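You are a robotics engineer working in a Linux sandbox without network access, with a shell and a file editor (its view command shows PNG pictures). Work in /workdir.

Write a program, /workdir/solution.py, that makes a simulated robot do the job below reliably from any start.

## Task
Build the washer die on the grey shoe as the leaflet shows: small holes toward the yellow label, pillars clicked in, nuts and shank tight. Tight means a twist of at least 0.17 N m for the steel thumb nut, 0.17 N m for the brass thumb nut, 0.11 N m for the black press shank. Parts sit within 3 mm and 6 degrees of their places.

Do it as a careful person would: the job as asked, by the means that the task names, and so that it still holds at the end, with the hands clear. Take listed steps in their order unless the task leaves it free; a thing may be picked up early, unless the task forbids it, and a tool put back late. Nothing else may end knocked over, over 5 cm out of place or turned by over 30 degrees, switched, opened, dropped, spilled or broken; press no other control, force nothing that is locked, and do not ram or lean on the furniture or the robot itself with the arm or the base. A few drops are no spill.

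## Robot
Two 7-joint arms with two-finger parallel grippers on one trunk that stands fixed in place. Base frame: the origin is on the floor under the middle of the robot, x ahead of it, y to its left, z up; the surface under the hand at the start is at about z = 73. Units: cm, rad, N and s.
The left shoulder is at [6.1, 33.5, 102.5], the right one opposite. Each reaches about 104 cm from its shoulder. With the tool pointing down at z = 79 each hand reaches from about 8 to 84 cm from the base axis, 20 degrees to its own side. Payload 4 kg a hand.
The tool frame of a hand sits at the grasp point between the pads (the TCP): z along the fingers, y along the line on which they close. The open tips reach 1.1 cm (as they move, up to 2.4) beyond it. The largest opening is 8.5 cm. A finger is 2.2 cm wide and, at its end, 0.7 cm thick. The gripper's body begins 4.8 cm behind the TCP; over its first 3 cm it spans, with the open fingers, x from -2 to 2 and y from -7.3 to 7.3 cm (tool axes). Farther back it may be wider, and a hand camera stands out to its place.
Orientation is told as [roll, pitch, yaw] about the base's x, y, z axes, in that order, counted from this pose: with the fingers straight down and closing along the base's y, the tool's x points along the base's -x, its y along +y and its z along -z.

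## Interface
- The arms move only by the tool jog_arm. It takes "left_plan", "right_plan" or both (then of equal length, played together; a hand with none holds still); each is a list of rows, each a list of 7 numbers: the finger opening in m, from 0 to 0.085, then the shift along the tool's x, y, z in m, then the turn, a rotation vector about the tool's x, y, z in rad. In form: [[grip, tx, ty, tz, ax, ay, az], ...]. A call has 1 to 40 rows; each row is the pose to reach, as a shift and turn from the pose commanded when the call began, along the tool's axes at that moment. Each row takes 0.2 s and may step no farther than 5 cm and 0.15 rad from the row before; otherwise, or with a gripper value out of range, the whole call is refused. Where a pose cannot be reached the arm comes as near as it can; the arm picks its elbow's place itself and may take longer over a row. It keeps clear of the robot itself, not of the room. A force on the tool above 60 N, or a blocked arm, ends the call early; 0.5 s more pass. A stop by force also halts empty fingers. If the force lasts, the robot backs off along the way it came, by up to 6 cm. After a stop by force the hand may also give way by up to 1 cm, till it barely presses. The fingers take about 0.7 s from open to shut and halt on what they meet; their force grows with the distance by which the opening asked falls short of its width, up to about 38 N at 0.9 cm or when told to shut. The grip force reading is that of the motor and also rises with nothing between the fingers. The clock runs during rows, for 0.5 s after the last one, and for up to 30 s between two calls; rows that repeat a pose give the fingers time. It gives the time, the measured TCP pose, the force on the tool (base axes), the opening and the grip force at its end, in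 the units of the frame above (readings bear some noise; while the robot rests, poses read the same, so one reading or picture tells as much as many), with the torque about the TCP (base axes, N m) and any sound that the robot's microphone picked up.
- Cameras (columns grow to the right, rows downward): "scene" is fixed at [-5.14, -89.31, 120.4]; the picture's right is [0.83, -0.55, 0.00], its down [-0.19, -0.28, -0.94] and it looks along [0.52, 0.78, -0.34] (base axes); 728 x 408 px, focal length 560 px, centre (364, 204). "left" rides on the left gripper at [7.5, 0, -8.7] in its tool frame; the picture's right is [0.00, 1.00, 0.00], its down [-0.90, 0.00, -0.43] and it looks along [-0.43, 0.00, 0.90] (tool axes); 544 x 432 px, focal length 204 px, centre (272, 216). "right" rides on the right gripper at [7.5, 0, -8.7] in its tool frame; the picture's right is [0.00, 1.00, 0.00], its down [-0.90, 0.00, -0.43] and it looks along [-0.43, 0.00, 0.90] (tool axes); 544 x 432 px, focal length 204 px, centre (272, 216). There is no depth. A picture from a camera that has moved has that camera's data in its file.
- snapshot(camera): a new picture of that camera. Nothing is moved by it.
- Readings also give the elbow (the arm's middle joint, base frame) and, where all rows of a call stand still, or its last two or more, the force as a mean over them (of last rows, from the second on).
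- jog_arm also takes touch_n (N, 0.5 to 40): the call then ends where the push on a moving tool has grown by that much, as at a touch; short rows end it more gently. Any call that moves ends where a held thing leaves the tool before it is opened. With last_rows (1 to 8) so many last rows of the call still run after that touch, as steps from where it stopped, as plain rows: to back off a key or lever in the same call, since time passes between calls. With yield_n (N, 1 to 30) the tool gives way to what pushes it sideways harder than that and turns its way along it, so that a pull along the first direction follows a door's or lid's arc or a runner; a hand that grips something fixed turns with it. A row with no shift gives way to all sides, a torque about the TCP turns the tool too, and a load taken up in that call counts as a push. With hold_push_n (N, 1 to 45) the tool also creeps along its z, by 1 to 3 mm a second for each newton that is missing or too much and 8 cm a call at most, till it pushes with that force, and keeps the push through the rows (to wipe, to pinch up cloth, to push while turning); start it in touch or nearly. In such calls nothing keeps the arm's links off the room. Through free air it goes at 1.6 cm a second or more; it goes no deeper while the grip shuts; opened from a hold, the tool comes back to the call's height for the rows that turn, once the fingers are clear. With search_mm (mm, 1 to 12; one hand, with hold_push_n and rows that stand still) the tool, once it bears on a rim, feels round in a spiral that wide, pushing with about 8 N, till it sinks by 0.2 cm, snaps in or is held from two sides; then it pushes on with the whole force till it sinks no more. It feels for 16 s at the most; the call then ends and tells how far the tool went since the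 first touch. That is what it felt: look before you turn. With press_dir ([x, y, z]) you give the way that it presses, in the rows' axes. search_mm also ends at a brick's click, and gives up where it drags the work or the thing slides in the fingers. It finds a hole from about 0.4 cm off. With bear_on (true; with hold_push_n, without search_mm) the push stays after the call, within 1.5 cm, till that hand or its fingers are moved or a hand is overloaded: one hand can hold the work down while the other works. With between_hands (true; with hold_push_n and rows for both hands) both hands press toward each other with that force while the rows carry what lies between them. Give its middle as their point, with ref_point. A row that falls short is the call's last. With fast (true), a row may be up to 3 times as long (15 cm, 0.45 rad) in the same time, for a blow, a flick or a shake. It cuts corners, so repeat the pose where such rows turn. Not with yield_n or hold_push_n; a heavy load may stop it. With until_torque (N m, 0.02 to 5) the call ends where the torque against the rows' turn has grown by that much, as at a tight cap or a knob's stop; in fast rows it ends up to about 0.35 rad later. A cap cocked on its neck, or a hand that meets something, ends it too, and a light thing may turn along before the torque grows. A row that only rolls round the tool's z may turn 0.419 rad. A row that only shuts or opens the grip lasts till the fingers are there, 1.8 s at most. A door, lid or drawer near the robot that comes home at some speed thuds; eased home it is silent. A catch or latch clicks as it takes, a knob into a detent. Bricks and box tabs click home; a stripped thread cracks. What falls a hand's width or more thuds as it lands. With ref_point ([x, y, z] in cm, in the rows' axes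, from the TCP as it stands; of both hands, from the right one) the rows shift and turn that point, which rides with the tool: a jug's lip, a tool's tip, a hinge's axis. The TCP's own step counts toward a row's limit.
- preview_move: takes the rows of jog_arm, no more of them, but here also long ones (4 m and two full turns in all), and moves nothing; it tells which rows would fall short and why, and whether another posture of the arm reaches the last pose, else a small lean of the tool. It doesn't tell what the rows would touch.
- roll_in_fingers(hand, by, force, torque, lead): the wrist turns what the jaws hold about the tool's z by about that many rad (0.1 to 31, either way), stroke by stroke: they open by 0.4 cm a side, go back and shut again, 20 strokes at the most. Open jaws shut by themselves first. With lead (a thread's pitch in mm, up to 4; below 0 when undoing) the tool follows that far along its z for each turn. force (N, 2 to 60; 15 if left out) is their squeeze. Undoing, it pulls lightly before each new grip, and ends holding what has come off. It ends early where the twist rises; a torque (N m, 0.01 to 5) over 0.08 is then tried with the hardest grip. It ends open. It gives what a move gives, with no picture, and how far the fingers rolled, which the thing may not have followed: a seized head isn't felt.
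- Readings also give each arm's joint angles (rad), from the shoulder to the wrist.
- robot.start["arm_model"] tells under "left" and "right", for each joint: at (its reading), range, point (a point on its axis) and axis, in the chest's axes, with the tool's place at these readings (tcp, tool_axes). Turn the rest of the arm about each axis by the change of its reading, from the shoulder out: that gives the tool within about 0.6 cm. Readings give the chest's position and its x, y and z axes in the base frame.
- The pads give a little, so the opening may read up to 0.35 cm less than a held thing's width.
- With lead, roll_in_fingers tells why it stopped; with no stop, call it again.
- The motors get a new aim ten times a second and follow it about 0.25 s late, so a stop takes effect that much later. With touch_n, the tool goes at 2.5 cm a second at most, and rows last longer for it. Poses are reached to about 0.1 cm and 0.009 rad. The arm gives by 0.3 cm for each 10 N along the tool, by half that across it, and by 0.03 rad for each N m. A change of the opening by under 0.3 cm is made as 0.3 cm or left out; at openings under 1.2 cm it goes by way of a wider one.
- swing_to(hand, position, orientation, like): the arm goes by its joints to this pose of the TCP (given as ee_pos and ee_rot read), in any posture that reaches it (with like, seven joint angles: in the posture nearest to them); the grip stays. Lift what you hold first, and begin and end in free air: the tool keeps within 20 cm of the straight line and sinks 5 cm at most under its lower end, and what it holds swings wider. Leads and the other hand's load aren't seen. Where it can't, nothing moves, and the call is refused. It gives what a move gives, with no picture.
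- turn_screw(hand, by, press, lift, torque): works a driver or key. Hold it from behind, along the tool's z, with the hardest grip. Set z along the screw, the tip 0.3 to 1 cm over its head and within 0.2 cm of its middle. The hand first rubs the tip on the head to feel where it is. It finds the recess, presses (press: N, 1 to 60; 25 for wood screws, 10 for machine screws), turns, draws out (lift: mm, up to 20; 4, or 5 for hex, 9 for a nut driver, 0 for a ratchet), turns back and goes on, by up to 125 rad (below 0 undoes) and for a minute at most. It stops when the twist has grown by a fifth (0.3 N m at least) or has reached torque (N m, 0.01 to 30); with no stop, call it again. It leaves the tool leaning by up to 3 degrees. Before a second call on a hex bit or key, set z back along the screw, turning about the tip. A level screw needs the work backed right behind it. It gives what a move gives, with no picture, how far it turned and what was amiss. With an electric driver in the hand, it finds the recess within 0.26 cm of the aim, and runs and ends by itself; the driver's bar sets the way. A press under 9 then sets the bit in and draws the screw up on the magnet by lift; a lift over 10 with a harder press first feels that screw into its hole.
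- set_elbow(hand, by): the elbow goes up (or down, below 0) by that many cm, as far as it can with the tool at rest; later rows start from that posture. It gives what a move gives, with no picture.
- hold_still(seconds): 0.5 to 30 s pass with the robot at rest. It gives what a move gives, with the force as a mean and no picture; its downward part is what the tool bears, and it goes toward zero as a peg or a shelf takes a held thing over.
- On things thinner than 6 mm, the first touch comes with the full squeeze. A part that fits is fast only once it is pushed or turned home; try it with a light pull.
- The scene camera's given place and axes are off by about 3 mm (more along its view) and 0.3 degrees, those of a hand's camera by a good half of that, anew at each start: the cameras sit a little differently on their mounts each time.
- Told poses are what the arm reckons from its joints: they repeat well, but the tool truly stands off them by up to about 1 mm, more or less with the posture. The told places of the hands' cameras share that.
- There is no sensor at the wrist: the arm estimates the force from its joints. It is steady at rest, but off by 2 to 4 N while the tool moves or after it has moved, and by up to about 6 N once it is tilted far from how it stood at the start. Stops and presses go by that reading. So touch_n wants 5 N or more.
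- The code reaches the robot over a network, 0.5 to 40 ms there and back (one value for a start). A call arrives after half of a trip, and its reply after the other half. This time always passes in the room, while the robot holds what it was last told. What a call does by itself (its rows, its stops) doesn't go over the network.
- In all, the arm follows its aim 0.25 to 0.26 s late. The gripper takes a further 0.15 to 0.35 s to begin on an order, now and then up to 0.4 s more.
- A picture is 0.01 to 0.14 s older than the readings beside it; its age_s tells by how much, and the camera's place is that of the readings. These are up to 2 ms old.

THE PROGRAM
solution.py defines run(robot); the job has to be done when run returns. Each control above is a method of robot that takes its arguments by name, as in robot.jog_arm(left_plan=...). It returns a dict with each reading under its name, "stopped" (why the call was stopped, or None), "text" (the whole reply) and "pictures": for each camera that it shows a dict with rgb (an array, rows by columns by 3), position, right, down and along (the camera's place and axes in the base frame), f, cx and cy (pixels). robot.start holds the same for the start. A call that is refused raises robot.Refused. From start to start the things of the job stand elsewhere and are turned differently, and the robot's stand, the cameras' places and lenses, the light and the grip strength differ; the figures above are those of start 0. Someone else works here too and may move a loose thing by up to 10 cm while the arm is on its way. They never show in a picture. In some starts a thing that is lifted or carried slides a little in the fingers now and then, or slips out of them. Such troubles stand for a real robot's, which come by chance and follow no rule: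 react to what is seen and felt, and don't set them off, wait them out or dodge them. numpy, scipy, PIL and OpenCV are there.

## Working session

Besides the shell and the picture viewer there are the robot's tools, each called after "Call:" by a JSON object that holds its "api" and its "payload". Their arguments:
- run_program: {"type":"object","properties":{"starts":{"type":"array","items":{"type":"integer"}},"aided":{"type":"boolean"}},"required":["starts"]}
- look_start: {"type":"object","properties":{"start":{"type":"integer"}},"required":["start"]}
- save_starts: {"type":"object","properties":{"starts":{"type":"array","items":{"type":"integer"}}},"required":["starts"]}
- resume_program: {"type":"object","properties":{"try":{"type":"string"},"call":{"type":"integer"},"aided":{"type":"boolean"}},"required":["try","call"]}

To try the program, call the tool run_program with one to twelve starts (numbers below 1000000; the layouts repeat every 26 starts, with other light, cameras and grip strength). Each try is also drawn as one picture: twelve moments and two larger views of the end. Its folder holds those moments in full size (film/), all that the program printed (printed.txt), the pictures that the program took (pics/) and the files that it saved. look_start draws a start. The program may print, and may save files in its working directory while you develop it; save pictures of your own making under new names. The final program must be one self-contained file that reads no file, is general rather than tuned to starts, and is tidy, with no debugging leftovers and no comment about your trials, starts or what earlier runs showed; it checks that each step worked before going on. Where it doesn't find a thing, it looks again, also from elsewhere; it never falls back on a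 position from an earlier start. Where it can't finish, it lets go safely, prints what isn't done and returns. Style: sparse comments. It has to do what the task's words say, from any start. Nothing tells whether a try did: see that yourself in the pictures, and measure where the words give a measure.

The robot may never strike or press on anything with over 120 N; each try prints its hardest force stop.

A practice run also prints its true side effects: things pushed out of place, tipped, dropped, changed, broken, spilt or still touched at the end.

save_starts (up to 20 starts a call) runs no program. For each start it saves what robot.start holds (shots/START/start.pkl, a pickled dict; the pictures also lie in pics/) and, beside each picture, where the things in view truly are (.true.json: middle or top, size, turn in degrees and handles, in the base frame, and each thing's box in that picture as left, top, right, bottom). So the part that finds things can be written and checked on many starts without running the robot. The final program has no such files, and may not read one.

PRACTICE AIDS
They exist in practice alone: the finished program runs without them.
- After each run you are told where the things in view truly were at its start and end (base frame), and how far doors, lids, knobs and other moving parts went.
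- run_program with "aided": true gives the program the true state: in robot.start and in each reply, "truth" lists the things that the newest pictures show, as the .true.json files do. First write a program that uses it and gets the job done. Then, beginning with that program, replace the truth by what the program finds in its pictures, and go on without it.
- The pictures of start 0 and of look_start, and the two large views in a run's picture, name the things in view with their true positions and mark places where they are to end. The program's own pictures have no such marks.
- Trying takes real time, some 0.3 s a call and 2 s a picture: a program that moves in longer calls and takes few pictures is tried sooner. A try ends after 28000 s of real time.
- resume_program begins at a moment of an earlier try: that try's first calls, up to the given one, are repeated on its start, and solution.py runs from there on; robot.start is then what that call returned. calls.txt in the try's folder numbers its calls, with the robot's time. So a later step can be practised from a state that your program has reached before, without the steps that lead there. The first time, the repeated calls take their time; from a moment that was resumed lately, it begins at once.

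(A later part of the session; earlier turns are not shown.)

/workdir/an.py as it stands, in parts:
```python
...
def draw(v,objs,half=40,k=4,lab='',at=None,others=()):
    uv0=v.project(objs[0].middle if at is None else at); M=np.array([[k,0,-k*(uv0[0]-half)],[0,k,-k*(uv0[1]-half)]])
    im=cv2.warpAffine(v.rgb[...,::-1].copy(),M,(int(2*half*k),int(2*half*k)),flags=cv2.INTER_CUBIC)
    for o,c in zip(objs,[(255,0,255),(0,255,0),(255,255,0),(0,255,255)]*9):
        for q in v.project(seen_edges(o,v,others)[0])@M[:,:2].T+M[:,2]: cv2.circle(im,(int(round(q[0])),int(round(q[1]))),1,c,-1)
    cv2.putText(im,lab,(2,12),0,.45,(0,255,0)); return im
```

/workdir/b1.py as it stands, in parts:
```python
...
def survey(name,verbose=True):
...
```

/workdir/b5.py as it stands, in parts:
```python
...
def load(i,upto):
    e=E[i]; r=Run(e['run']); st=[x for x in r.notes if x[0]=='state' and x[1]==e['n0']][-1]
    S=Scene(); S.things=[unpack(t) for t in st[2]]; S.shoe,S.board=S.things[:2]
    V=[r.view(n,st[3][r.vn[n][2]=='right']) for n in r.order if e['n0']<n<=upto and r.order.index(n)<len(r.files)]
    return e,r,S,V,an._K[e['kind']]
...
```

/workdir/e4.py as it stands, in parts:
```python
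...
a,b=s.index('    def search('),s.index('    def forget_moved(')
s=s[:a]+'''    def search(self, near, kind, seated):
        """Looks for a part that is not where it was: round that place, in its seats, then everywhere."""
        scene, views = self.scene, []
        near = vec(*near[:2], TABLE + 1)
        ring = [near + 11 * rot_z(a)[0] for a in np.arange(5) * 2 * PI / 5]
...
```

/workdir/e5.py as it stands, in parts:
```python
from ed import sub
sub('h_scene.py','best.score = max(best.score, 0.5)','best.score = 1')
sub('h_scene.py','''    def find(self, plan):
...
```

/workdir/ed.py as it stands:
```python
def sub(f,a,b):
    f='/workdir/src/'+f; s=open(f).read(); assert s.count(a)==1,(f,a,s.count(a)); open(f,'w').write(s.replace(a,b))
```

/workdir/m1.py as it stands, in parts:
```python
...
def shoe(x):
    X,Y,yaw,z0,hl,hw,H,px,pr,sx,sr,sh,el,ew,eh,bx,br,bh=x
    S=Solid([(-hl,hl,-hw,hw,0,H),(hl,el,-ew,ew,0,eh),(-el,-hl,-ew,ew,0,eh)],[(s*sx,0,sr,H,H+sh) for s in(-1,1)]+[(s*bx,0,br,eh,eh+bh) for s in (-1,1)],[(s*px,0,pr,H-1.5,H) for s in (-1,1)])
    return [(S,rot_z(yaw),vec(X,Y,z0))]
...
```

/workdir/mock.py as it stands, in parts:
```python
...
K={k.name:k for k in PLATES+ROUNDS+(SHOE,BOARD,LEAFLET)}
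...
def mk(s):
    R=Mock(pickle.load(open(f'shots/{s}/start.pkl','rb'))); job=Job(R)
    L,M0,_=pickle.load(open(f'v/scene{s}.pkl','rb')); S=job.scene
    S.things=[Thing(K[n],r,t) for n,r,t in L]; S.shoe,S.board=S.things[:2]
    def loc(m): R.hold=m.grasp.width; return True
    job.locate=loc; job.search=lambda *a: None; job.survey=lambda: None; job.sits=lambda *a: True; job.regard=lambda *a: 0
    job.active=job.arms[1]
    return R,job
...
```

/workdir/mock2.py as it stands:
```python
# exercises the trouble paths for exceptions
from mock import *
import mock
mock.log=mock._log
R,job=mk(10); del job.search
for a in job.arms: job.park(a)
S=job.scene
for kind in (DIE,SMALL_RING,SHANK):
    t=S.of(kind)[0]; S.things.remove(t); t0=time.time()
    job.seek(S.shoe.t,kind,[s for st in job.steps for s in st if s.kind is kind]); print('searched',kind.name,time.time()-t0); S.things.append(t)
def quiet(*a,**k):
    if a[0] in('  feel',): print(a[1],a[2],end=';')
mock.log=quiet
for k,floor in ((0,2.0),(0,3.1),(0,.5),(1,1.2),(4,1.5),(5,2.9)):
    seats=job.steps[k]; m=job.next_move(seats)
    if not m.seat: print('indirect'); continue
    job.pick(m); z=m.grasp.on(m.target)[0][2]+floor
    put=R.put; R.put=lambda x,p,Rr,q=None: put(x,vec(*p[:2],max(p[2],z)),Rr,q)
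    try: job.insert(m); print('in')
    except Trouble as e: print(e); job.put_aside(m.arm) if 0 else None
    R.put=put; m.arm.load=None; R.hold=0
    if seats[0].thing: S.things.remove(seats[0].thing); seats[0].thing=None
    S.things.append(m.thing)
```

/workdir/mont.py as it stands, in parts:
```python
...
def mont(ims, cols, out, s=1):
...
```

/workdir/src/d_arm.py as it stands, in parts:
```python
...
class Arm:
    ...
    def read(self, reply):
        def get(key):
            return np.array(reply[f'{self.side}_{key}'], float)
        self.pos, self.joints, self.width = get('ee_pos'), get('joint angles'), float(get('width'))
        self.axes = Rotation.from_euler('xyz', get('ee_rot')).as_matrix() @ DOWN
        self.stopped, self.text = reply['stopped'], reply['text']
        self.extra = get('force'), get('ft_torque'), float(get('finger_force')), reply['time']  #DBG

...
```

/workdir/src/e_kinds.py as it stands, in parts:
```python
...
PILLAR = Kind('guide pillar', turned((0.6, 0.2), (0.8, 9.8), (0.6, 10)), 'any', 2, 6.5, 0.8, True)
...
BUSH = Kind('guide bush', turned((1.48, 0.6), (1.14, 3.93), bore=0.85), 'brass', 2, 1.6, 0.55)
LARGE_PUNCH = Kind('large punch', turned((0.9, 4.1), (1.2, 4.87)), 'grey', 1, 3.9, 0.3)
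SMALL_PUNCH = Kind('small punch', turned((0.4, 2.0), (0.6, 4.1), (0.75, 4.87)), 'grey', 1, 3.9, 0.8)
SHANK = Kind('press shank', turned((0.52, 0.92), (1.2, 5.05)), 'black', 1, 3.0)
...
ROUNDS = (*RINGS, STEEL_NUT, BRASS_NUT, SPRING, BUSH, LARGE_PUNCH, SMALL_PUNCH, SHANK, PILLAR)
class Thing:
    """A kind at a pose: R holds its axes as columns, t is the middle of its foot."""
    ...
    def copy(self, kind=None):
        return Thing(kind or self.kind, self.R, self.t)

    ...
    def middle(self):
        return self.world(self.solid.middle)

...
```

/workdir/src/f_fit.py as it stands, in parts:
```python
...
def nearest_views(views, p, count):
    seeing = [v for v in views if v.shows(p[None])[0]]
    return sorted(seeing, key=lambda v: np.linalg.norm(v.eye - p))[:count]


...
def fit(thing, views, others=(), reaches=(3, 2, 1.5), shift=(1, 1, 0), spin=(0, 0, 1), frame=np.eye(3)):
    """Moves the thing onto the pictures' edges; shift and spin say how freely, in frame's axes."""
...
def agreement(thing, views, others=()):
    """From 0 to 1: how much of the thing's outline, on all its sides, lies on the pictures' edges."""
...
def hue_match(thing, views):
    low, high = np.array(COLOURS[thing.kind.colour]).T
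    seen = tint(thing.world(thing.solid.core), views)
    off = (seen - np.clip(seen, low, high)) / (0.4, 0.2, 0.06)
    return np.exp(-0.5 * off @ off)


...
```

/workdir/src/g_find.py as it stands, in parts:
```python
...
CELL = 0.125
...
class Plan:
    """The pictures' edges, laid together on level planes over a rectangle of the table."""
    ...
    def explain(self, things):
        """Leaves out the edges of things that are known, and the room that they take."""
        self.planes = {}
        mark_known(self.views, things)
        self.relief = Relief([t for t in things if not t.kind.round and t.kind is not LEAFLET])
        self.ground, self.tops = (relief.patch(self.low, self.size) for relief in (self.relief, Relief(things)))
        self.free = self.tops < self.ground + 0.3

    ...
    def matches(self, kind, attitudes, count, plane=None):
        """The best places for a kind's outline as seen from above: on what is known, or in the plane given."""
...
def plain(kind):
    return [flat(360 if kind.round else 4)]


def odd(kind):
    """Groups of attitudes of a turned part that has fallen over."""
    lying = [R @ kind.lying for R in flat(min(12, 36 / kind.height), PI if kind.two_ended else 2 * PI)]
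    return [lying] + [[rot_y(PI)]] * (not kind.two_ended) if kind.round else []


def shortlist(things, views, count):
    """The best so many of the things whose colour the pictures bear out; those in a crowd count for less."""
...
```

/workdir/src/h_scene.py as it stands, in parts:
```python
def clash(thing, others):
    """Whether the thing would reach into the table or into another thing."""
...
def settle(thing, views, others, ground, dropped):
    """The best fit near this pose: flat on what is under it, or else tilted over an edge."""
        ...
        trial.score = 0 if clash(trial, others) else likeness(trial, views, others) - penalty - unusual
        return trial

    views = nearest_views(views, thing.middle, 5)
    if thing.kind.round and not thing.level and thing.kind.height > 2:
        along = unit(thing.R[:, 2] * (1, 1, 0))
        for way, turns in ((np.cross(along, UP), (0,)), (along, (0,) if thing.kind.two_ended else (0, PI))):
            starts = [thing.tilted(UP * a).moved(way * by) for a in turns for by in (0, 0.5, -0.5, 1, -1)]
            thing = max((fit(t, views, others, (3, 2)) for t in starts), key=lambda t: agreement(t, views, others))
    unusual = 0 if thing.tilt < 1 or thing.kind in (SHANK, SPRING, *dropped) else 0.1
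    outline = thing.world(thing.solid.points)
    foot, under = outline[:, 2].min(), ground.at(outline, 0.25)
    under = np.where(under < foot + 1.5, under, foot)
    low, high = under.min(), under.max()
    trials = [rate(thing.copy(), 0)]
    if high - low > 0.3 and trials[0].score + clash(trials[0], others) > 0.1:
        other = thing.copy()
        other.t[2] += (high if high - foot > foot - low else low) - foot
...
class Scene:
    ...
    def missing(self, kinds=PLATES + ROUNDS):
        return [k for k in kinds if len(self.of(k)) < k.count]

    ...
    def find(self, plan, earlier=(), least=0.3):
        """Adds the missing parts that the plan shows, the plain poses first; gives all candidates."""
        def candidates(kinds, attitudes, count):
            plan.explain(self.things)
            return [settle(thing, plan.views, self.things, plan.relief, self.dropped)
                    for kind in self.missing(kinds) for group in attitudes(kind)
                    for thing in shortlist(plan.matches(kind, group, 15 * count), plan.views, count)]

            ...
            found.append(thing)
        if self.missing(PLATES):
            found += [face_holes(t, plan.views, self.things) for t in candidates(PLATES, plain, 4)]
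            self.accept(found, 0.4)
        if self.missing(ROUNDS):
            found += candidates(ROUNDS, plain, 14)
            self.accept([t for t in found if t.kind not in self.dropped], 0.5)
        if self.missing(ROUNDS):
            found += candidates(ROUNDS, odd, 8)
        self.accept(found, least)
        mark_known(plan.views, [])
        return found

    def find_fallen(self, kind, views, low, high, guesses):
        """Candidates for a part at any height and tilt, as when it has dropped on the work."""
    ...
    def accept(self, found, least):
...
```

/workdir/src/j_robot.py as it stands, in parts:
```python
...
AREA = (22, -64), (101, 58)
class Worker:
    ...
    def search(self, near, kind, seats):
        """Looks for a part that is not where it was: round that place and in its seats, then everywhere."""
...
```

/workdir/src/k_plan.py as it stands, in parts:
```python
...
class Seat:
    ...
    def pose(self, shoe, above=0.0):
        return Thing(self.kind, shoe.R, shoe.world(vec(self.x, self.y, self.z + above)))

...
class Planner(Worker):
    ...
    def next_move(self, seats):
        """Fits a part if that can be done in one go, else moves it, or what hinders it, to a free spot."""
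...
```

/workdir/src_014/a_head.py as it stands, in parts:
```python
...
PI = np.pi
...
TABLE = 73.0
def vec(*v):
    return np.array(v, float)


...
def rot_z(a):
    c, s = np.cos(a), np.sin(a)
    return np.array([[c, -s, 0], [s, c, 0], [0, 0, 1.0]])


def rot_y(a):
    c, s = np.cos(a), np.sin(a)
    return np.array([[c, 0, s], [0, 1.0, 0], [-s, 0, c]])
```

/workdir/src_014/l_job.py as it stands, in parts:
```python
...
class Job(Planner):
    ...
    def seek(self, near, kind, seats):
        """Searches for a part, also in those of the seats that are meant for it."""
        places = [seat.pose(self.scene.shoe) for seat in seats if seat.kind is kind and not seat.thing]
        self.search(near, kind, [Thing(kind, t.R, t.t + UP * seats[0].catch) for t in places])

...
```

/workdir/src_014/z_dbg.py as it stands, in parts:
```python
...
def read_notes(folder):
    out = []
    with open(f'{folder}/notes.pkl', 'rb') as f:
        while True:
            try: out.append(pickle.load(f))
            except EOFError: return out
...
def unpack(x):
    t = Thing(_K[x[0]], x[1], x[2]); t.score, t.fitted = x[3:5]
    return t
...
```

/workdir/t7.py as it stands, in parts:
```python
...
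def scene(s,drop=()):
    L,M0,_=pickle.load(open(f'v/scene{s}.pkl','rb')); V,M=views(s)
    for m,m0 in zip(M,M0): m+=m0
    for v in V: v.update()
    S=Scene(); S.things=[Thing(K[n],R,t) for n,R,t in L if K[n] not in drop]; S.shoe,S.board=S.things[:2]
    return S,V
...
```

```bash
cd /workdir && grep -m3 '^faint' runs/014_start10/log.txt | cut -c1-500; grep -m1 'press shank' runs/014_start10/log.txt | cut -c1-100; grep 'MOVE <press' runs/014_start10/log.txt | head -1 | cut -c1-150; cat > t.py <<'E'
from b1 import *
r,S,V,found,M=survey('014_start10')
print(sorted([t for t in found if t.kind is SHANK],key=lambda t:-t.score)[:4])
E
python3 t.py
```

```text
faint [<small punch [56.54  6.57 75.43] tilt 0 yaw 0.0 s 0.40>, <press shank [ 45.95 -58.89  74.2 ] tilt 90 yaw 88.1 s 0.22>, <press shank [ 72.56 -54.41  74.2 ] tilt 90 yaw -159.3 s 0.19>] missing ['press shank']
faint [<small punch [56.53  6.58 75.43] tilt 0 yaw -0.0 s 0.34>] missing []
faint [] missing []
faint [<small punch [56.54  6.57 75.43] tilt 0 yaw 0.0 s 0.40>, <press shank [ 45.95 -58.89  74.2 ] 
MOVE <press shank [ 76.28 -33.88  75.1 ] tilt 90 yaw -179.9 s 0.52> right <press shank [45.48  0.   74.2 ] tilt 90 yaw 180.0 s 0.00> cost 6.91 slant 1
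[<press shank [ 38.52 -13.92  75.52] tilt 0 yaw -0.0 s 0.39>, <press shank [ 45.95 -58.9   74.2 ] tilt 90 yaw -93.8 s 0.22>, <press shank [ 40.57 -58.92  74.2 ] tilt 90 yaw -93.2 s 0.18>, <press shank [ 40.57 -58.92  74.2 ] tilt 90 yaw -93.5 s 0.17>]
```

```bash
cd /workdir && cat > t.py <<'E'
from b1 import *
an.RGB=True
r,S,V,found,M=survey('014_start10'); p=vec(76.28,-33.88,75.1)
P=Plan(V,*AREA); P.explain(S.things)
m=P.matches(SHANK,odd(SHANK)[0],120); print([(i,t) for i,t in enumerate(m) if np.linalg.norm(t.middle-p)<3]); print([round(float(t.score),2) for t in m[:120:10]])
sl=shortlist(m,V,30); print([(t.middle[:2].round().tolist()) for t in sl])
for t in m:
    if np.linalg.norm(t.middle-p)<3: print(hue_match(t,nearest_views(V,t.middle,3)),settle(t,V,S.things,P.relief,()))
mont([draw(v,[],40,4,f'{v.n} {np.linalg.norm(v.eye-p):.0f}',at=p) for v in nearest_views(V,p,6)],3,'v/a.png')
E
python3 t.py | cut -c1-900
```

```text
[(62, <press shank [ 76.31 -34.19  74.2 ] tilt 90 yaw 178.2 s 0.35>), (93, <press shank [ 74.06 -33.94  75.1 ] tilt 90 yaw -17.8 s 0.26>)]
[0.51, 0.46, 0.44, 0.41, 0.4, 0.39, 0.36, 0.3, 0.27, 0.26, 0.25, 0.24]
[[38.0, -59.0], [71.0, -59.0], [80.0, -59.0], [46.0, -59.0], [41.0, -59.0], [74.0, -59.0], [82.0, 2.0], [41.0, -60.0], [66.0, -54.0], [82.0, -59.0], [46.0, 36.0], [76.0, -34.0], [65.0, -54.0], [45.0, -59.0], [80.0, -60.0], [99.0, -54.0], [82.0, -54.0], [42.0, -59.0], [63.0, -59.0], [38.0, -22.0], [45.0, 17.0], [63.0, -60.0], [84.0, -61.0], [80.0, 0.0], [67.0, -16.0], [39.0, -62.0], [73.0, -29.0], [45.0, -37.0], [35.0, -11.0], [60.0, 20.0]]
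1.0 <press shank [ 76.3  -33.87  75.1 ] tilt 90 yaw 4.2 s 0.58>
1.0 <press shank [ 74.39 -33.72  75.1 ] tilt 90 yaw -10.1 s 0.05>
```

View /workdir/v/a.png

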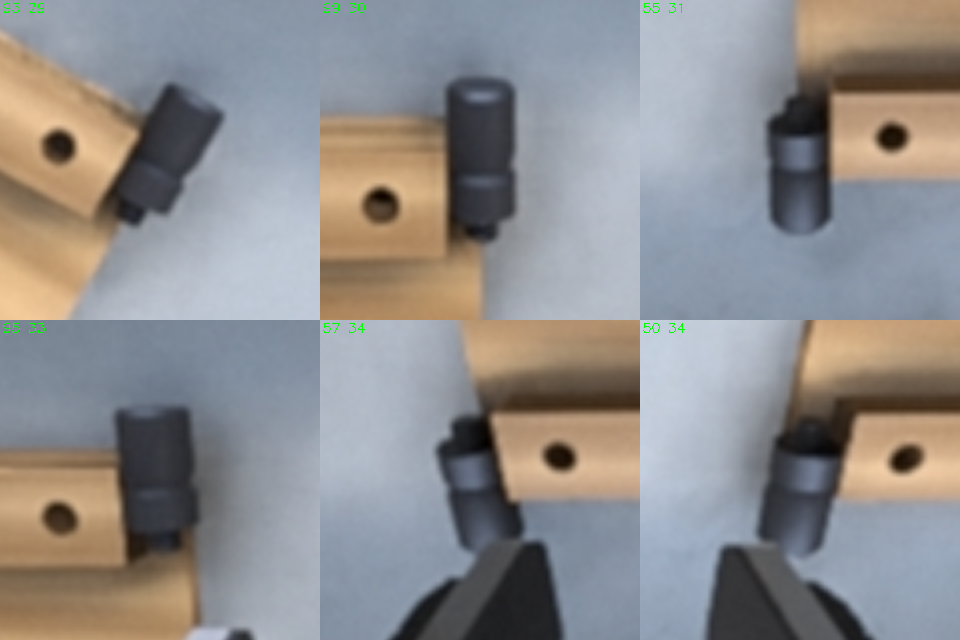

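```bash
cd /workdir && python3 - <<'E'
from ed import sub
sub('h_scene.py','''            thing = max((fit(t, views, others, (3, 2)) for t in starts), key=lambda t: agreement(t, views, others))
''','''            if agreement(fit(thing.copy(), views, others, (4, 2)), views, others) > 0.08:
                thing = max((fit(t, views, others, (3, 2)) for t in starts), key=lambda t: agreement(t, views, others))
''')
sub('h_scene.py','''            found += candidates(ROUNDS, odd, 8)
        self.accept(found, least)
''','''            found += candidates(ROUNDS, odd, 8)
            self.accept(found, 0.5)
        if self.missing(ROUNDS) and plan.size.prod() * CELL ** 2 > 4000:
            found += candidates(ROUNDS, lambda kind: plain(kind) + odd(kind), 30, 8)
        self.accept(found, least)
''')
sub('h_scene.py','def candidates(kinds, attitudes, count):','def candidates(kinds, attitudes, count, first=0):')
sub('h_scene.py','plan.views, count)]','plan.views, count)[first:]]')
s=open('mock2.py').read().replace('job.seek(S.shoe.t,kind,','job.search(S.shoe.t,kind,'); open('mock2.py','w').write(s)
E
cat mock.py | head -60; (python3 b1.py 014_start10 014_start6 > o1.txt 2>&1 & timeout 550 python3 mock2.py > o2.txt 2>&1; wait); cut -c1-330 o1.txt; tail -12 o2.txt | cut -c1-200
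```

```text
import sys,glob,pickle,time
for f in sorted(glob.glob('/workdir/src/[a-y]*.py'))+['/workdir/src/z_dbg.py']: exec(compile(open(f).read(),f,'exec'))
K={k.name:k for k in PLATES+ROUNDS+(SHOE,BOARD,LEAFLET)}
class Mock:
    class Refused(Exception): pass
    def __init__(s,start):
        s.start=start; s.st=dict(start); s.st['text']=''; s.kin={x:Kinematics(start,x) for x in ('left','right')}
        s.P={x:(np.array(start[x+'_ee_pos'],float),Rotation.from_euler('xyz',start[x+'_ee_rot']).as_matrix()@DOWN) for x in s.kin}
        s.hold=0; s.n=0
    def put(s,x,p,R,q=None):
        s.n+=1
        s.P[x]=p,R; s.st[x+'_ee_pos']=p; s.st[x+'_ee_rot']=Rotation.from_matrix(R@DOWN).as_euler('xyz')
        q0=np.array(s.st[x+'_joint angles']) if q is None else np.array(q)
        q=s.kin[x].polish(s.kin[x].polish(q0,p,R),p,R)
        if not s.kin[x].within(q) or not s.kin[x].reaches(p,R): print('   !! joint/ reach',x,p,q)
        s.st[x+'_joint angles']=q; return dict(s.st)
    def swing_to(s,hand,position,orientation,like): return s.put(hand,np.array(position),Rotation.from_euler('xyz',orientation).as_matrix()@DOWN,like)
    def jog_arm(s,left_plan=None,right_plan=None,**o):
        x='left' if left_plan else 'right'; rows=np.array(left_plan or right_plan); p,R=s.P[x]
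        d=np.diff(np.vstack([np.zeros(7),rows]),axis=0)
        assert len(rows)<=40 and np.linalg.norm(d[:,1:4],axis=1).max()<=.05 and np.linalg.norm(d[:,4:],axis=1).max()<=.15
        r=rows[-1]; s.st[x+'_width']=max(r[0]*100,s.hold if r[0]==0 else 0)
        s.st['text']='snap' if o.get('hold_push_n') else ''
        if o.get('touch_n') and r[0]==0 and not s.hold: r[1:4]*=.5
        return s.put(x,p+R@r[1:4]*100,R@turn(r[4:]))
    def roll_in_fingers(s,hand,**o): r=dict(s.st); r['text']='fingers rolled: 40 rose to the torque'; return r
    def snapshot(s,camera):
        p,R=s.P[camera]
        return {'pictures':{camera:dict(rgb=np.full((432,544,3),128,np.uint8),position=p+R@CAMERA,right=R@vec(0,1,0),down=R@vec(-.9,0,-.43),along=R@vec(-.43,0,.9),f=204,cx=272,cy=216)}}
def trace(*a): pass
def note_view(*a): pass
def checkpoint(*a): pass
_log=log
def log(*a,**k):
    if a[0] in('MOVE','TROUBLE','LOST','look failed'): _log(f'{time.time()-_T0:.0f}s',*a,**k)
def forced_drop(*a): pass
def note(*a): pass
def mk(s):
    R=Mock(pickle.load(open(f'shots/{s}/start.pkl','rb'))); job=Job(R)
    L,M0,_=pickle.load(open(f'v/scene{s}.pkl','rb')); S=job.scene
    S.things=[Thing(K[n],r,t) for n,r,t in L]; S.shoe,S.board=S.things[:2]
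    def loc(m): R.hold=m.grasp.width; return True
    job.locate=loc; job.search=lambda *a: None; job.survey=lambda: None; job.sits=lambda *a: True; job.regard=lambda *a: 0
    job.active=job.arms[1]
    return R,job
if __name__=='__main__':
  for s in map(int,sys.argv[1:]):
    R,job=mk(s); print('START',s,job.scene.shoe,[k.name for k in job.scene.missing()])
    for a in job.arms: job.park(a)
    while 1:
        try: job.build(); break
        except Stuck as e:
            print('   STUCK',e); job.active.load=None
            next(x for st in job.steps for x in st if not x.done).done=True
    job.clear_away()
    print('calls',R.n)
014_start10 45 views 116s rss 277 missing []
   shsho:0.59 boboa:0.72 lelea:0.90 gupil:0.59 gupil:0.57 topla:0.87 stpla:0.79 pupla:0.77 dipla:0.76 sppla:0.64 dispr:0.87 brnut:0.83 smrin:0.80 larin:0.79 stnut:0.78 gubus:0.75 brnut:0.71 gubus:0.70 stnut:0.57 dispr:0.79 prsha:0.57 lapun:0.48 smpun:0.40
014_start6 44 views 110s rss 354 missing []
   shsho:0.68 boboa:0.74 lelea:0.96 gupil:0.61 gupil:0.60 topla:0.84 stpla:0.80 pupla:0.78 sppla:0.73 dipla:0.73 smrin:0.84 brnut:0.83 gubus:0.79 brnut:0.77 dispr:0.77 dispr:0.67 stnut:0.65 larin:0.61 gubus:0.60 prsha:0.76 lapun:0.42 stnut:0.37 smpun:0.35
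faint [] missing ['press shank']
  fallen [<press shank [62.24  8.74 85.21] tilt 7 yaw 0.0 s -0.02>, <press shank [62.24  8.44 85.15] tilt 14 yaw 0.0 s -0.02>, <press shank [62.24  8.15 85.06] tilt 21 yaw 0.0 s -0.02>]
  seated? [<press shank [62.24  9.04 85.08] tilt 0 yaw -90.0 s -0.08>]
search 200 [] missing ['press shank']
faint [] missing ['press shank']
searched press shank 76.58970499038696
0 ;0 ;0 ;0 ;0 ;1 ;2 rock;3 ;4 ;5 ;6 rock;7 ;8 ;9 ;10 rock;11 ;12 ;13 ;14 rock;15 ;16 ;17 ;18 rock;19 ;20 ;21 ;22 rock;23 ;24 ;25 ;26 rock;27 ;28 ;the die plate did not go in
0 ;0 ;1 ;2 ;3 ;4 ;5 ;6 ;7 ;8 ;9 ;10 ;11 ;12 ;13 ;14 ;15 ;16 ;17 ;18 ;19 ;20 ;21 ;22 ;23 ;24 ;25 ;26 ;27 ;28 ;the die plate did not go in
0 ;0 ;0 ;0 ;0 ;0 ;0 ;0 ;1 ;2 rock;3 ;4 ;5 ;6 rock;in
0 ;0 ;1 ;2 ;3 ;4 ;5 ;6 ;7 ;8 ;9 ;10 ;11 ;12 ;13 ;14 ;15 ;16 ;17 ;18 ;19 ;20 ;21 ;22 ;23 ;24 ;25 ;26 ;27 ;28 ;the large die ring did not go in
indirect
0 ;1 ;2 ;3 ;4 ;5 ;6 ;7 ;8 ;9 ;10 ;11 ;12 ;13 ;the guide pillar did not go in
```

```bash
cd /workdir && cat > mock3.py <<'E'
# planner on fallen poses
from mock import *
import mock
E=pickle.load(open('episodes.pkl','rb'))
def state(i):
    e=E[i]; st=[x for x in read_notes('runs/'+e['run']) if x[0]=='state' and x[1]==e['n0']][-1]
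    R,job=mk(int(e['run'].split('start')[1])); S=job.scene; S.things=[unpack(t) for t in st[2]]; S.shoe,S.board=S.things[:2]
    kind=K[e['kind']]; seats=[q for s in job.steps for q in s if q.kind is kind and not any(t.fitted and t.kind is kind and np.linalg.norm(t.t-q.pose(S.shoe).t)<.3 for t in S.things)]
    return job,kind,seats,e
def show(tag,job,kind,seats,R,mid):
    t=Thing(kind,R,vec(*mid)-R@kind.solid.middle); job.scene.things.append(t); t0=time.time(); m=job.next_move(seats)
    print(tag,kind.name,np.round(mid,1),f'{time.time()-t0:.0f}s',m and (m.thing is t,m.arm.side,round(m.cost,1),round(m.grasp.slant,2),'up',round(m.stance.middle[2]-t.middle[2],2),'seat' if m.seat else f'tilt {np.degrees(m.target.tilt):.0f}'))
    job.scene.things.remove(t)
if __name__=='__main__':
    for i,tilt,z in ((53,32,76.3),(53,32,76.2),(35,90,76.4),(6,20,79.45)):
        job,kind,seats,e=state(i)
        for a in (0,1,2.3): show(f'{i} {a}',job,kind,seats,rot_z(a)@rot_y(np.radians(tilt)),(*e['truth']['centre'][:2],z))
    g=np.random.default_rng(0); job,_,_,e=state(59)
    for kind in (PILLAR,BUSH,LARGE_PUNCH,SMALL_PUNCH,SHANK):
        seats=[q for s in job.steps for q in s if q.kind is kind]; job.scene.things=[t for t in job.scene.things if t.kind is not kind]
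        for n in range(5):
            while 1:
                R=rot_z(g.uniform(0,7))@(kind.lying if n<4 else rot_y(PI)); mid=vec(g.uniform(25,80),g.uniform(-50,50),TABLE+((kind.solid.middle-kind.solid.points)@R[2]).max())
                if not clash(Thing(kind,R,mid-R@kind.solid.middle),job.scene.things): break
            show(n,job,kind,seats,R,mid)
E
timeout 560 python3 mock3.py 2>&1 | cut -c1-200
```

```text
53 0 large die ring [58.1 14.  76.3] 5s (True, 'left', np.float64(3.0), 0.5, 'up', np.float64(0.2), 'tilt 0')
53 1 large die ring [58.1 14.  76.3] 6s (True, 'left', np.float64(3.2), 0.5, 'up', np.float64(0.2), 'tilt 0')
53 2.3 large die ring [58.1 14.  76.3] 6s (True, 'left', np.float64(2.3), 0.5, 'up', np.float64(0.2), 'tilt 0')
53 0 large die ring [58.1 14.  76.2] 5s (True, 'left', np.float64(3.5), 0.68, 'up', np.float64(0.2), 'tilt 0')
53 1 large die ring [58.1 14.  76.2] 6s (True, 'left', np.float64(3.6), 0.68, 'up', np.float64(0.2), 'tilt 0')
53 2.3 large die ring [58.1 14.  76.2] 6s (True, 'left', np.float64(2.7), 0.68, 'up', np.float64(0.2), 'tilt 0')
35 0 large die ring [58.1 -0.8 76.4] 6s None
35 1 large die ring [58.1 -0.8 76.4] 5s None
35 2.3 large die ring [58.1 -0.8 76.4] 6s None
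6 0 guide pillar [55.9 21.1 79.4] 0s (True, 'left', np.float64(0.0), 0, 'up', np.float64(0.0), 'tilt 0')
6 1 guide pillar [55.9 21.1 79.4] 0s (True, 'left', np.float64(0.0), 0, 'up', np.float64(0.0), 'tilt 0')
6 2.3 guide pillar [55.9 21.1 79.4] 0s (True, 'left', np.float64(0.1), 0, 'up', np.float64(0.0), 'tilt 0')
0 guide pillar [ 39.8 -45.9  73.8] 0s (True, 'left', np.float64(2.8), 0.68, 'up', np.float64(0.0), 'tilt 0')
1 guide pillar [69.7 41.3 73.8] 0s (True, 'left', np.float64(2.9), 0.68, 'up', np.float64(0.0), 'tilt 0')
2 guide pillar [65.1  4.4 73.8] 0s (True, 'left', np.float64(4.0), 0.85, 'up', np.float64(0.0), 'tilt 0')
3 guide pillar [ 69.9 -49.7  73.8] 2s (True, 'right', np.float64(7.5), -1.57, 'up', np.float64(0.01), 'tilt 90')
4 guide pillar [26.8 23.  78. ] 0s (True, 'right', np.float64(0.0), 0, 'up', np.float64(0.0), 'seat')
0 guide bush [72.5  4.1 74.3] 0s (True, 'left', np.float64(4.4), -0.85, 'up', np.float64(0.0), 'tilt 0')
1 guide bush [ 48.2 -47.2  74.3] 1s (True, 'left', np.float64(4.3), 0.85, 'up', np.float64(0.0), 'tilt 0')
2 guide bush [46.1 49.7 74.3] 0s (True, 'left', np.float64(3.0), 0.68, 'up', np.float64(0.0), 'tilt 0')
3 guide bush [ 46.4 -36.5  74.3] 1s (True, 'right', np.float64(6.4), -0.85, 'up', np.float64(0.0), 'tilt 0')
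4 guide bush [ 53.9 -19.   75. ] 8s (True, 'left', np.float64(7.1), 2.4, 'up', np.float64(0.0), 'tilt 90')
0 large punch [73.9 43.4 74.1] 0s (True, 'left', np.float64(3.1), 0.68, 'up', np.float64(0.0), 'tilt 0')
1 large punch [ 43.6 -10.8  74.1] 0s (True, 'left', np.float64(4.0), 0.68, 'up', np.float64(0.0), 'tilt 0')
2 large punch [37.5 12.3 74.1] 0s (True, 'left', np.float64(3.3), 0.68, 'up', np.float64(0.0), 'tilt 0')
3 large punch [ 73.2 -44.1  74.1] 1s (False, 'right', np.float64(0.0), 0, 'up', np.float64(0.92), 'tilt 0')
4 large punch [33.3 -5.  75.4] 3s (True, 'left', np.float64(6.5), 2.4, 'up', np.float64(0.0), 'tilt 90')
0 small punch [ 37.7 -44.8  73.6] 0s (True, 'right', np.float64(3.4), 0.68, 'up', np.float64(0.0), 'tilt 0')
1 small punch [ 35.9 -40.9  73.6] 0s (True, 'left', np.float64(3.3), 0.68, 'up', np.float64(0.0), 'tilt 0')
2 small punch [41.4 17.2 73.6] 0s (True, 'left', np.float64(3.6), 0.68, 'up', np.float64(0.0), 'tilt 0')
3 small punch [ 76.8 -13.5  73.6] 1s (False, 'right', np.float64(1.1), 0.25, 'up', np.float64(1.37), 'tilt 0')
4 small punch [59.6 42.7 75.4] 4s None
0 press shank [77.5 -0.  74.2] 0s (True, 'left', np.float64(2.5), 0.68, 'up', np.float64(0.0), 'tilt 0')
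1 press shank [59.1 49.5 74.2] 0s (True, 'left', np.float64(2.7), 0.68, 'up', np.float64(0.0), 'tilt 0')
2 press shank [50.3 25.8 74.2] 0s (True, 'left', np.float64(3.2), 0.85, 'up', np.float64(0.0), 'tilt 0')
3 press shank [54.1 28.6 74.2] 0s (True, 'right', np.float64(2.5), 0.68, 'up', np.float64(0.0), 'tilt 0')
4 press shank [65.4 21.1 75.5] 1s (True, 'right', np.float64(7.1), 2.4, 'up', np.float64(0.0), 'tilt 90')
```

```bash
cd /workdir && wc -l src/*.py && cat build.py
```

```text
    51 src/a_head.py
    93 src/b_solid.py
    91 src/c_view.py
   255 src/d_arm.py
   136 src/e_kinds.py
   156 src/f_fit.py
   167 src/g_find.py
   203 src/h_scene.py
   130 src/i_grasp.py
   263 src/j_robot.py
   206 src/k_plan.py
   360 src/l_job.py
    70 src/z_dbg.py
  2181 total
import glob,sys,re
final='final' in sys.argv
out=''.join(open(f).read() for f in sorted(glob.glob('/workdir/src/[a-y]*.py')))
if final: out=''.join(l for l in out.splitlines(True) if not l.rstrip().endswith('#DBG')); out=re.sub(r'\n{4,}','\n\n\n',out).rstrip()+'\n'
else: out+='\n\n'+open('/workdir/src/z_dbg.py').read()
open('/workdir/solution.py','w').write(out); compile(out,'solution.py','exec'); print(len(out.splitlines()),'lines')
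```

```bash
cd /workdir && cat src/z_dbg.py && cat ev.sh
```

```text
import os, pickle, time
np.set_printoptions(precision=2, suppress=True, linewidth=170)
_RUN = os.path.basename(os.path.dirname(os.getcwd())) == 'runs'
_LOG = open('log.txt', 'w') if _RUN else None
_T0 = time.time()
def log(*a, **k):
    print(*[round(float(x), 2) if isinstance(x, (float, np.floating)) else x for x in a], file=_LOG, flush=True, **k)
_N = [0]
_NOTES = []
def trace(arm, name, args):
    _N[0] += 1
    extra = [l for l in arm.text.split('\n') if not l.startswith(('left_', 'right_', 'chest', 'time', 'left j', 'right j'))]
    log(f'    #{_N[0]} {time.time()-_T0:.0f}s', arm.side[0], name[:5], {k: v for k, v in args.items() if k in ('touch_n', 'hold_push_n', 'search_mm', 'by', 'torque', 'lead')} or '', arm.pos, 'F', arm.extra[0], 'T', arm.extra[1], 'w', arm.width, 't', round(arm.extra[3]), ' | '.join(extra).replace('the force on the tool changed by as much as was asked; the commanded pose now lies on the row\'s line, as far along as the tool got', 'touch'))
def note_view(arm, view, reply):
    picture = reply['pictures'][arm.side]
    _N[0] += 1
    view.n = _N[0]
    log(f'    #{_N[0]} look', arm.side, view.eye)
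    _dump(('view', _N[0], arm.side, arm.width, {k: v for k, v in picture.items() if k != 'rgb'}, reply.get('truth'), arm.pos, arm.axes))
def _dump(x):
    if _RUN:
        with open('notes.pkl', 'ab') as f: pickle.dump(x, f)
def _pack(t): return (t.kind.name, t.R, t.t, t.score, t.fitted)
def note(what, arm, x):
    held = _pack(arm.load.part(arm.pos, arm.axes)) if arm.load else None
    thing = x if isinstance(x, Thing) else x[1] if isinstance(x, tuple) else None
    _dump((what, _N[0], arm.side, arm.pos, arm.axes, arm.mount.copy(), held, thing and _pack(thing), [_pack(t) for t in _JOB[0].scene.things] if _JOB else []))
_JOB = []
def checkpoint(job):
    _JOB[:] = [job]
    log('  checkpoint', _N[0], 'rss', resource.getrusage(0).ru_maxrss // 1024)
    _dump(('state', _N[0], [_pack(t) for t in job.scene.things], [a.mount.copy() for a in job.arms], [[(s.thing is not None, s.done) for s in step] for step in job.steps], job.active and job.active.side, [(a.aim, a.aim_axes, a.grip, a.clicks, a.load and dict(vars(a.load), kind=a.load.kind.name)) for a in job.arms], [(p, k.name) for p, k in job.lost]))
def read_notes(folder):
    out = []
    with open(f'{folder}/notes.pkl', 'rb') as f:
        while True:
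            try: out.append(pickle.load(f))
            except EOFError: return out
_K = {k.name: k for k in PLATES + ROUNDS + (SHOE, BOARD, LEAFLET)}
def unpack(x):
    t = Thing(_K[x[0]], x[1], x[2]); t.score, t.fitted = x[3:5]
    return t
def restore(job):
    _JOB[:] = [job]
    if job.arms[0].robot.start['time'] < 1: return False
    folder, n = open('/workdir/resume.txt').read().split()
    _, _N[0], things, mounts, done, side, arms, lost = [x for x in read_notes(f'/workdir/runs/{folder}') if x[0] == 'state' and x[1] == int(n)][0]
    job.scene.things = [unpack(t) for t in things]; job.scene.shoe, job.scene.board = job.scene.things[:2]
    job.lost = [(p, _K[k]) for p, k in lost]
    for a, m, st in zip(job.arms, mounts, arms):
        a.mount += m; a.aim, a.aim_axes, a.grip, a.clicks = st[:4]
        if st[4]:
            a.load = Grasp.__new__(Grasp); vars(a.load).update(st[4], kind=_K[st[4]['kind']])
        if a.side == side: job.active = a
    fitted = [t for t in job.scene.things if t.fitted]
    for step, d in zip(job.steps, done):
        for s, (x, s.done) in zip(step, d):
            if x: s.thing = min((t for t in fitted if t.kind is s.kind), key=lambda t: np.linalg.norm(t.t - s.pose(job.scene.shoe).t))
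    return True
_survey = Worker.survey
Worker.survey = lambda job: restore(job) or _survey(job)
import resource
_START = int(os.getcwd().split('start')[-1]) if _RUN else -1
_DROPS = {0: [DIE, LARGE_RING, SMALL_RING, STRIPPER, STEEL_NUT], 3: [PILLAR, SPRING, BUSH], 7: [HOLDER, LARGE_PUNCH, SMALL_PUNCH], 9: [SPACER, TOP, BRASS_NUT, SHANK]}.get(_START, [])
def forced_drop(arm, seat):
    if seat.kind in _DROPS:
        _DROPS.remove(seat.kind); log('FORCED DROP', seat.kind.name)
        g = np.random.default_rng(_START + _N[0]); load = arm.load
        arm.move(arm.aim + np.r_[g.normal(0, 0.8, 2), 0.5], rest=1)
        arm.move(grip=arm.width + 1.0, rest=3); arm.move(grip=0, rest=3)
#!/bin/bash
# ev.sh RUN : trouble events with the call number before them
awk '/^    #/{n=$1} /^(LOST|TROUBLE|FORCED|search|gone|refused|look failed|  fallen|  seated)/{print n, substr($0,1,W)}' W=${W:-200} /workdir/runs/$1/log.txt
```

```bash
cd /workdir && timeout 550 python3 mock.py 0 2>&1 | tail -30
```

```text
START 0 <shoe [57.2  -0.99 75.6 ] tilt 0 yaw -90.0 s 0.00> []
0s MOVE <die plate [31.61 13.8  73.6 ] tilt 0 yaw 158.6 s 0.00> right seat cost 0.02 slant 0 across 0 low 0.2 play 1.8
1s MOVE <large die ring [ 65.63 -41.    74.5 ] tilt 0 yaw 0.0 s 0.00> right seat cost 0.24 slant 0 across 0 low 0.55 play 1.8
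1s MOVE <small die ring [ 70.13 -50.46  73.6 ] tilt 0 yaw -0.0 s 0.00> right seat cost 0.24 slant 0 across 0 low 0.55 play 1.8
2s MOVE <stripper plate [56.41 26.68 73.5 ] tilt 0 yaw 84.9 s 0.00> left seat cost 0.22 slant 0 across 0 low 0.2 play 1.8
3s MOVE <steel thumb nut [ 51.85 -19.19  74.6 ] tilt 0 yaw -0.0 s 0.00> right seat cost 0.22 slant 0 across 0 low 0.45 play 1.8
5s MOVE <steel thumb nut [ 54.74 -13.16  73.98] tilt 22 yaw 5.2 s 0.00> left <steel thumb nut [42.  10.  73.7] tilt 0 yaw 60.0 s 0.00> cost 3.79 slant 0 across 0 low 0.75 play 1.8
5s MOVE <steel thumb nut [42.  10.  73.7] tilt 0 yaw 60.0 s 1.00> left seat cost 0.02 slant 0 across 0 low 0.45 play 1.8
6s MOVE <guide pillar [ 69.99 -24.98  78.9 ] tilt 0 yaw -0.1 s 0.00> right seat cost 0.22 slant 0 across 0 low 6.5 play 1.8
7s MOVE <guide pillar [ 69.97 -19.98  78.9 ] tilt 0 yaw -0.1 s 0.00> right seat cost 0.02 slant 0 across 0 low 6.5 play 1.8
9s MOVE <die spring [ 66.69 -13.07  75.  ] tilt 0 yaw -0.0 s 0.00> right seat cost 0.9 slant 0 across 0 low 2.1 play 1.8
10s MOVE <die spring [42.64 -1.22 75.  ] tilt 0 yaw -0.0 s 0.00> right seat cost 1.48 slant 0 across 0 low 2.1 play 1.8
15s MOVE <guide bush [ 43.44 -39.93  74.97] tilt 0 yaw 0.0 s 0.00> right seat cost 1.49 slant 0 across 0 low 1.6 play 1.8
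17s MOVE <guide bush [ 31.15 -24.57  74.97] tilt 0 yaw 0.0 s 0.00> left seat cost 1.73 slant 0 across 0 low 1.6 play 1.8
17s MOVE <punch plate [68.69 28.41 75.1 ] tilt 0 yaw -92.9 s 0.00> left seat cost 0.02 slant 0 across 0 low 0.2 play 1.8
18s MOVE <large punch [ 38.18 -24.45  75.43] tilt 0 yaw -0.0 s 0.00> left seat cost 0.09 slant 0 across 0 low 3.9 play 1.8
19s MOVE <small punch [ 59.12 -48.32  75.44] tilt 0 yaw 0.0 s 0.00> right seat cost 1.75 slant 0 across 0 low 3.9 play 1.8
19s MOVE <spacer plate [ 43.41 -14.41  73.4 ] tilt 0 yaw 126.1 s 0.00> right seat cost 0.9 slant 0 across 0 low 0.16 play 1.8
20s MOVE <top plate [45.42 30.75 73.6 ] tilt 0 yaw 91.8 s 0.00> left seat cost 0.23 slant 0 across 0 low 0.2 play 1.8
21s MOVE <brass thumb nut [ 59.07 -20.98  74.6 ] tilt 0 yaw -0.0 s 0.00> right seat cost 0.22 slant 0 across 0 low 0.5 play 1.8
22s MOVE <brass thumb nut [70.72 -5.04 73.7 ] tilt 0 yaw -0.0 s 0.00> right <brass thumb nut [42.  -2.  73.7] tilt 0 yaw 0.0 s 0.00> cost 1.06 slant 0 across 0 low 0.2 play 1.8
22s MOVE <brass thumb nut [42.  -2.  73.7] tilt 0 yaw 0.0 s 1.00> right seat cost 0.02 slant 0 across 0 low 0.5 play 1.8
23s MOVE <press shank [ 79.26 -25.48  74.2 ] tilt 90 yaw 152.8 s 0.00> right <press shank [40.74 -5.81 74.2 ] tilt 90 yaw -123.4 s 0.00> cost 5.84 slant -1.57 across -0.5 low 1.92 play 1.8
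23s MOVE <press shank [40.74 -5.81 74.2 ] tilt 90 yaw -123.4 s 1.00> right <press shank [42.   -6.   75.53] tilt 0 yaw -75.0 s 0.00> cost 2.73 slant 0.68 across 0 low 3.0 play 1.8
24s MOVE <press shank [42.   -6.   75.53] tilt 0 yaw -75.0 s 1.00> right seat cost 0.02 slant 0 across 0 low 3.0 play 1.8
calls 482
```

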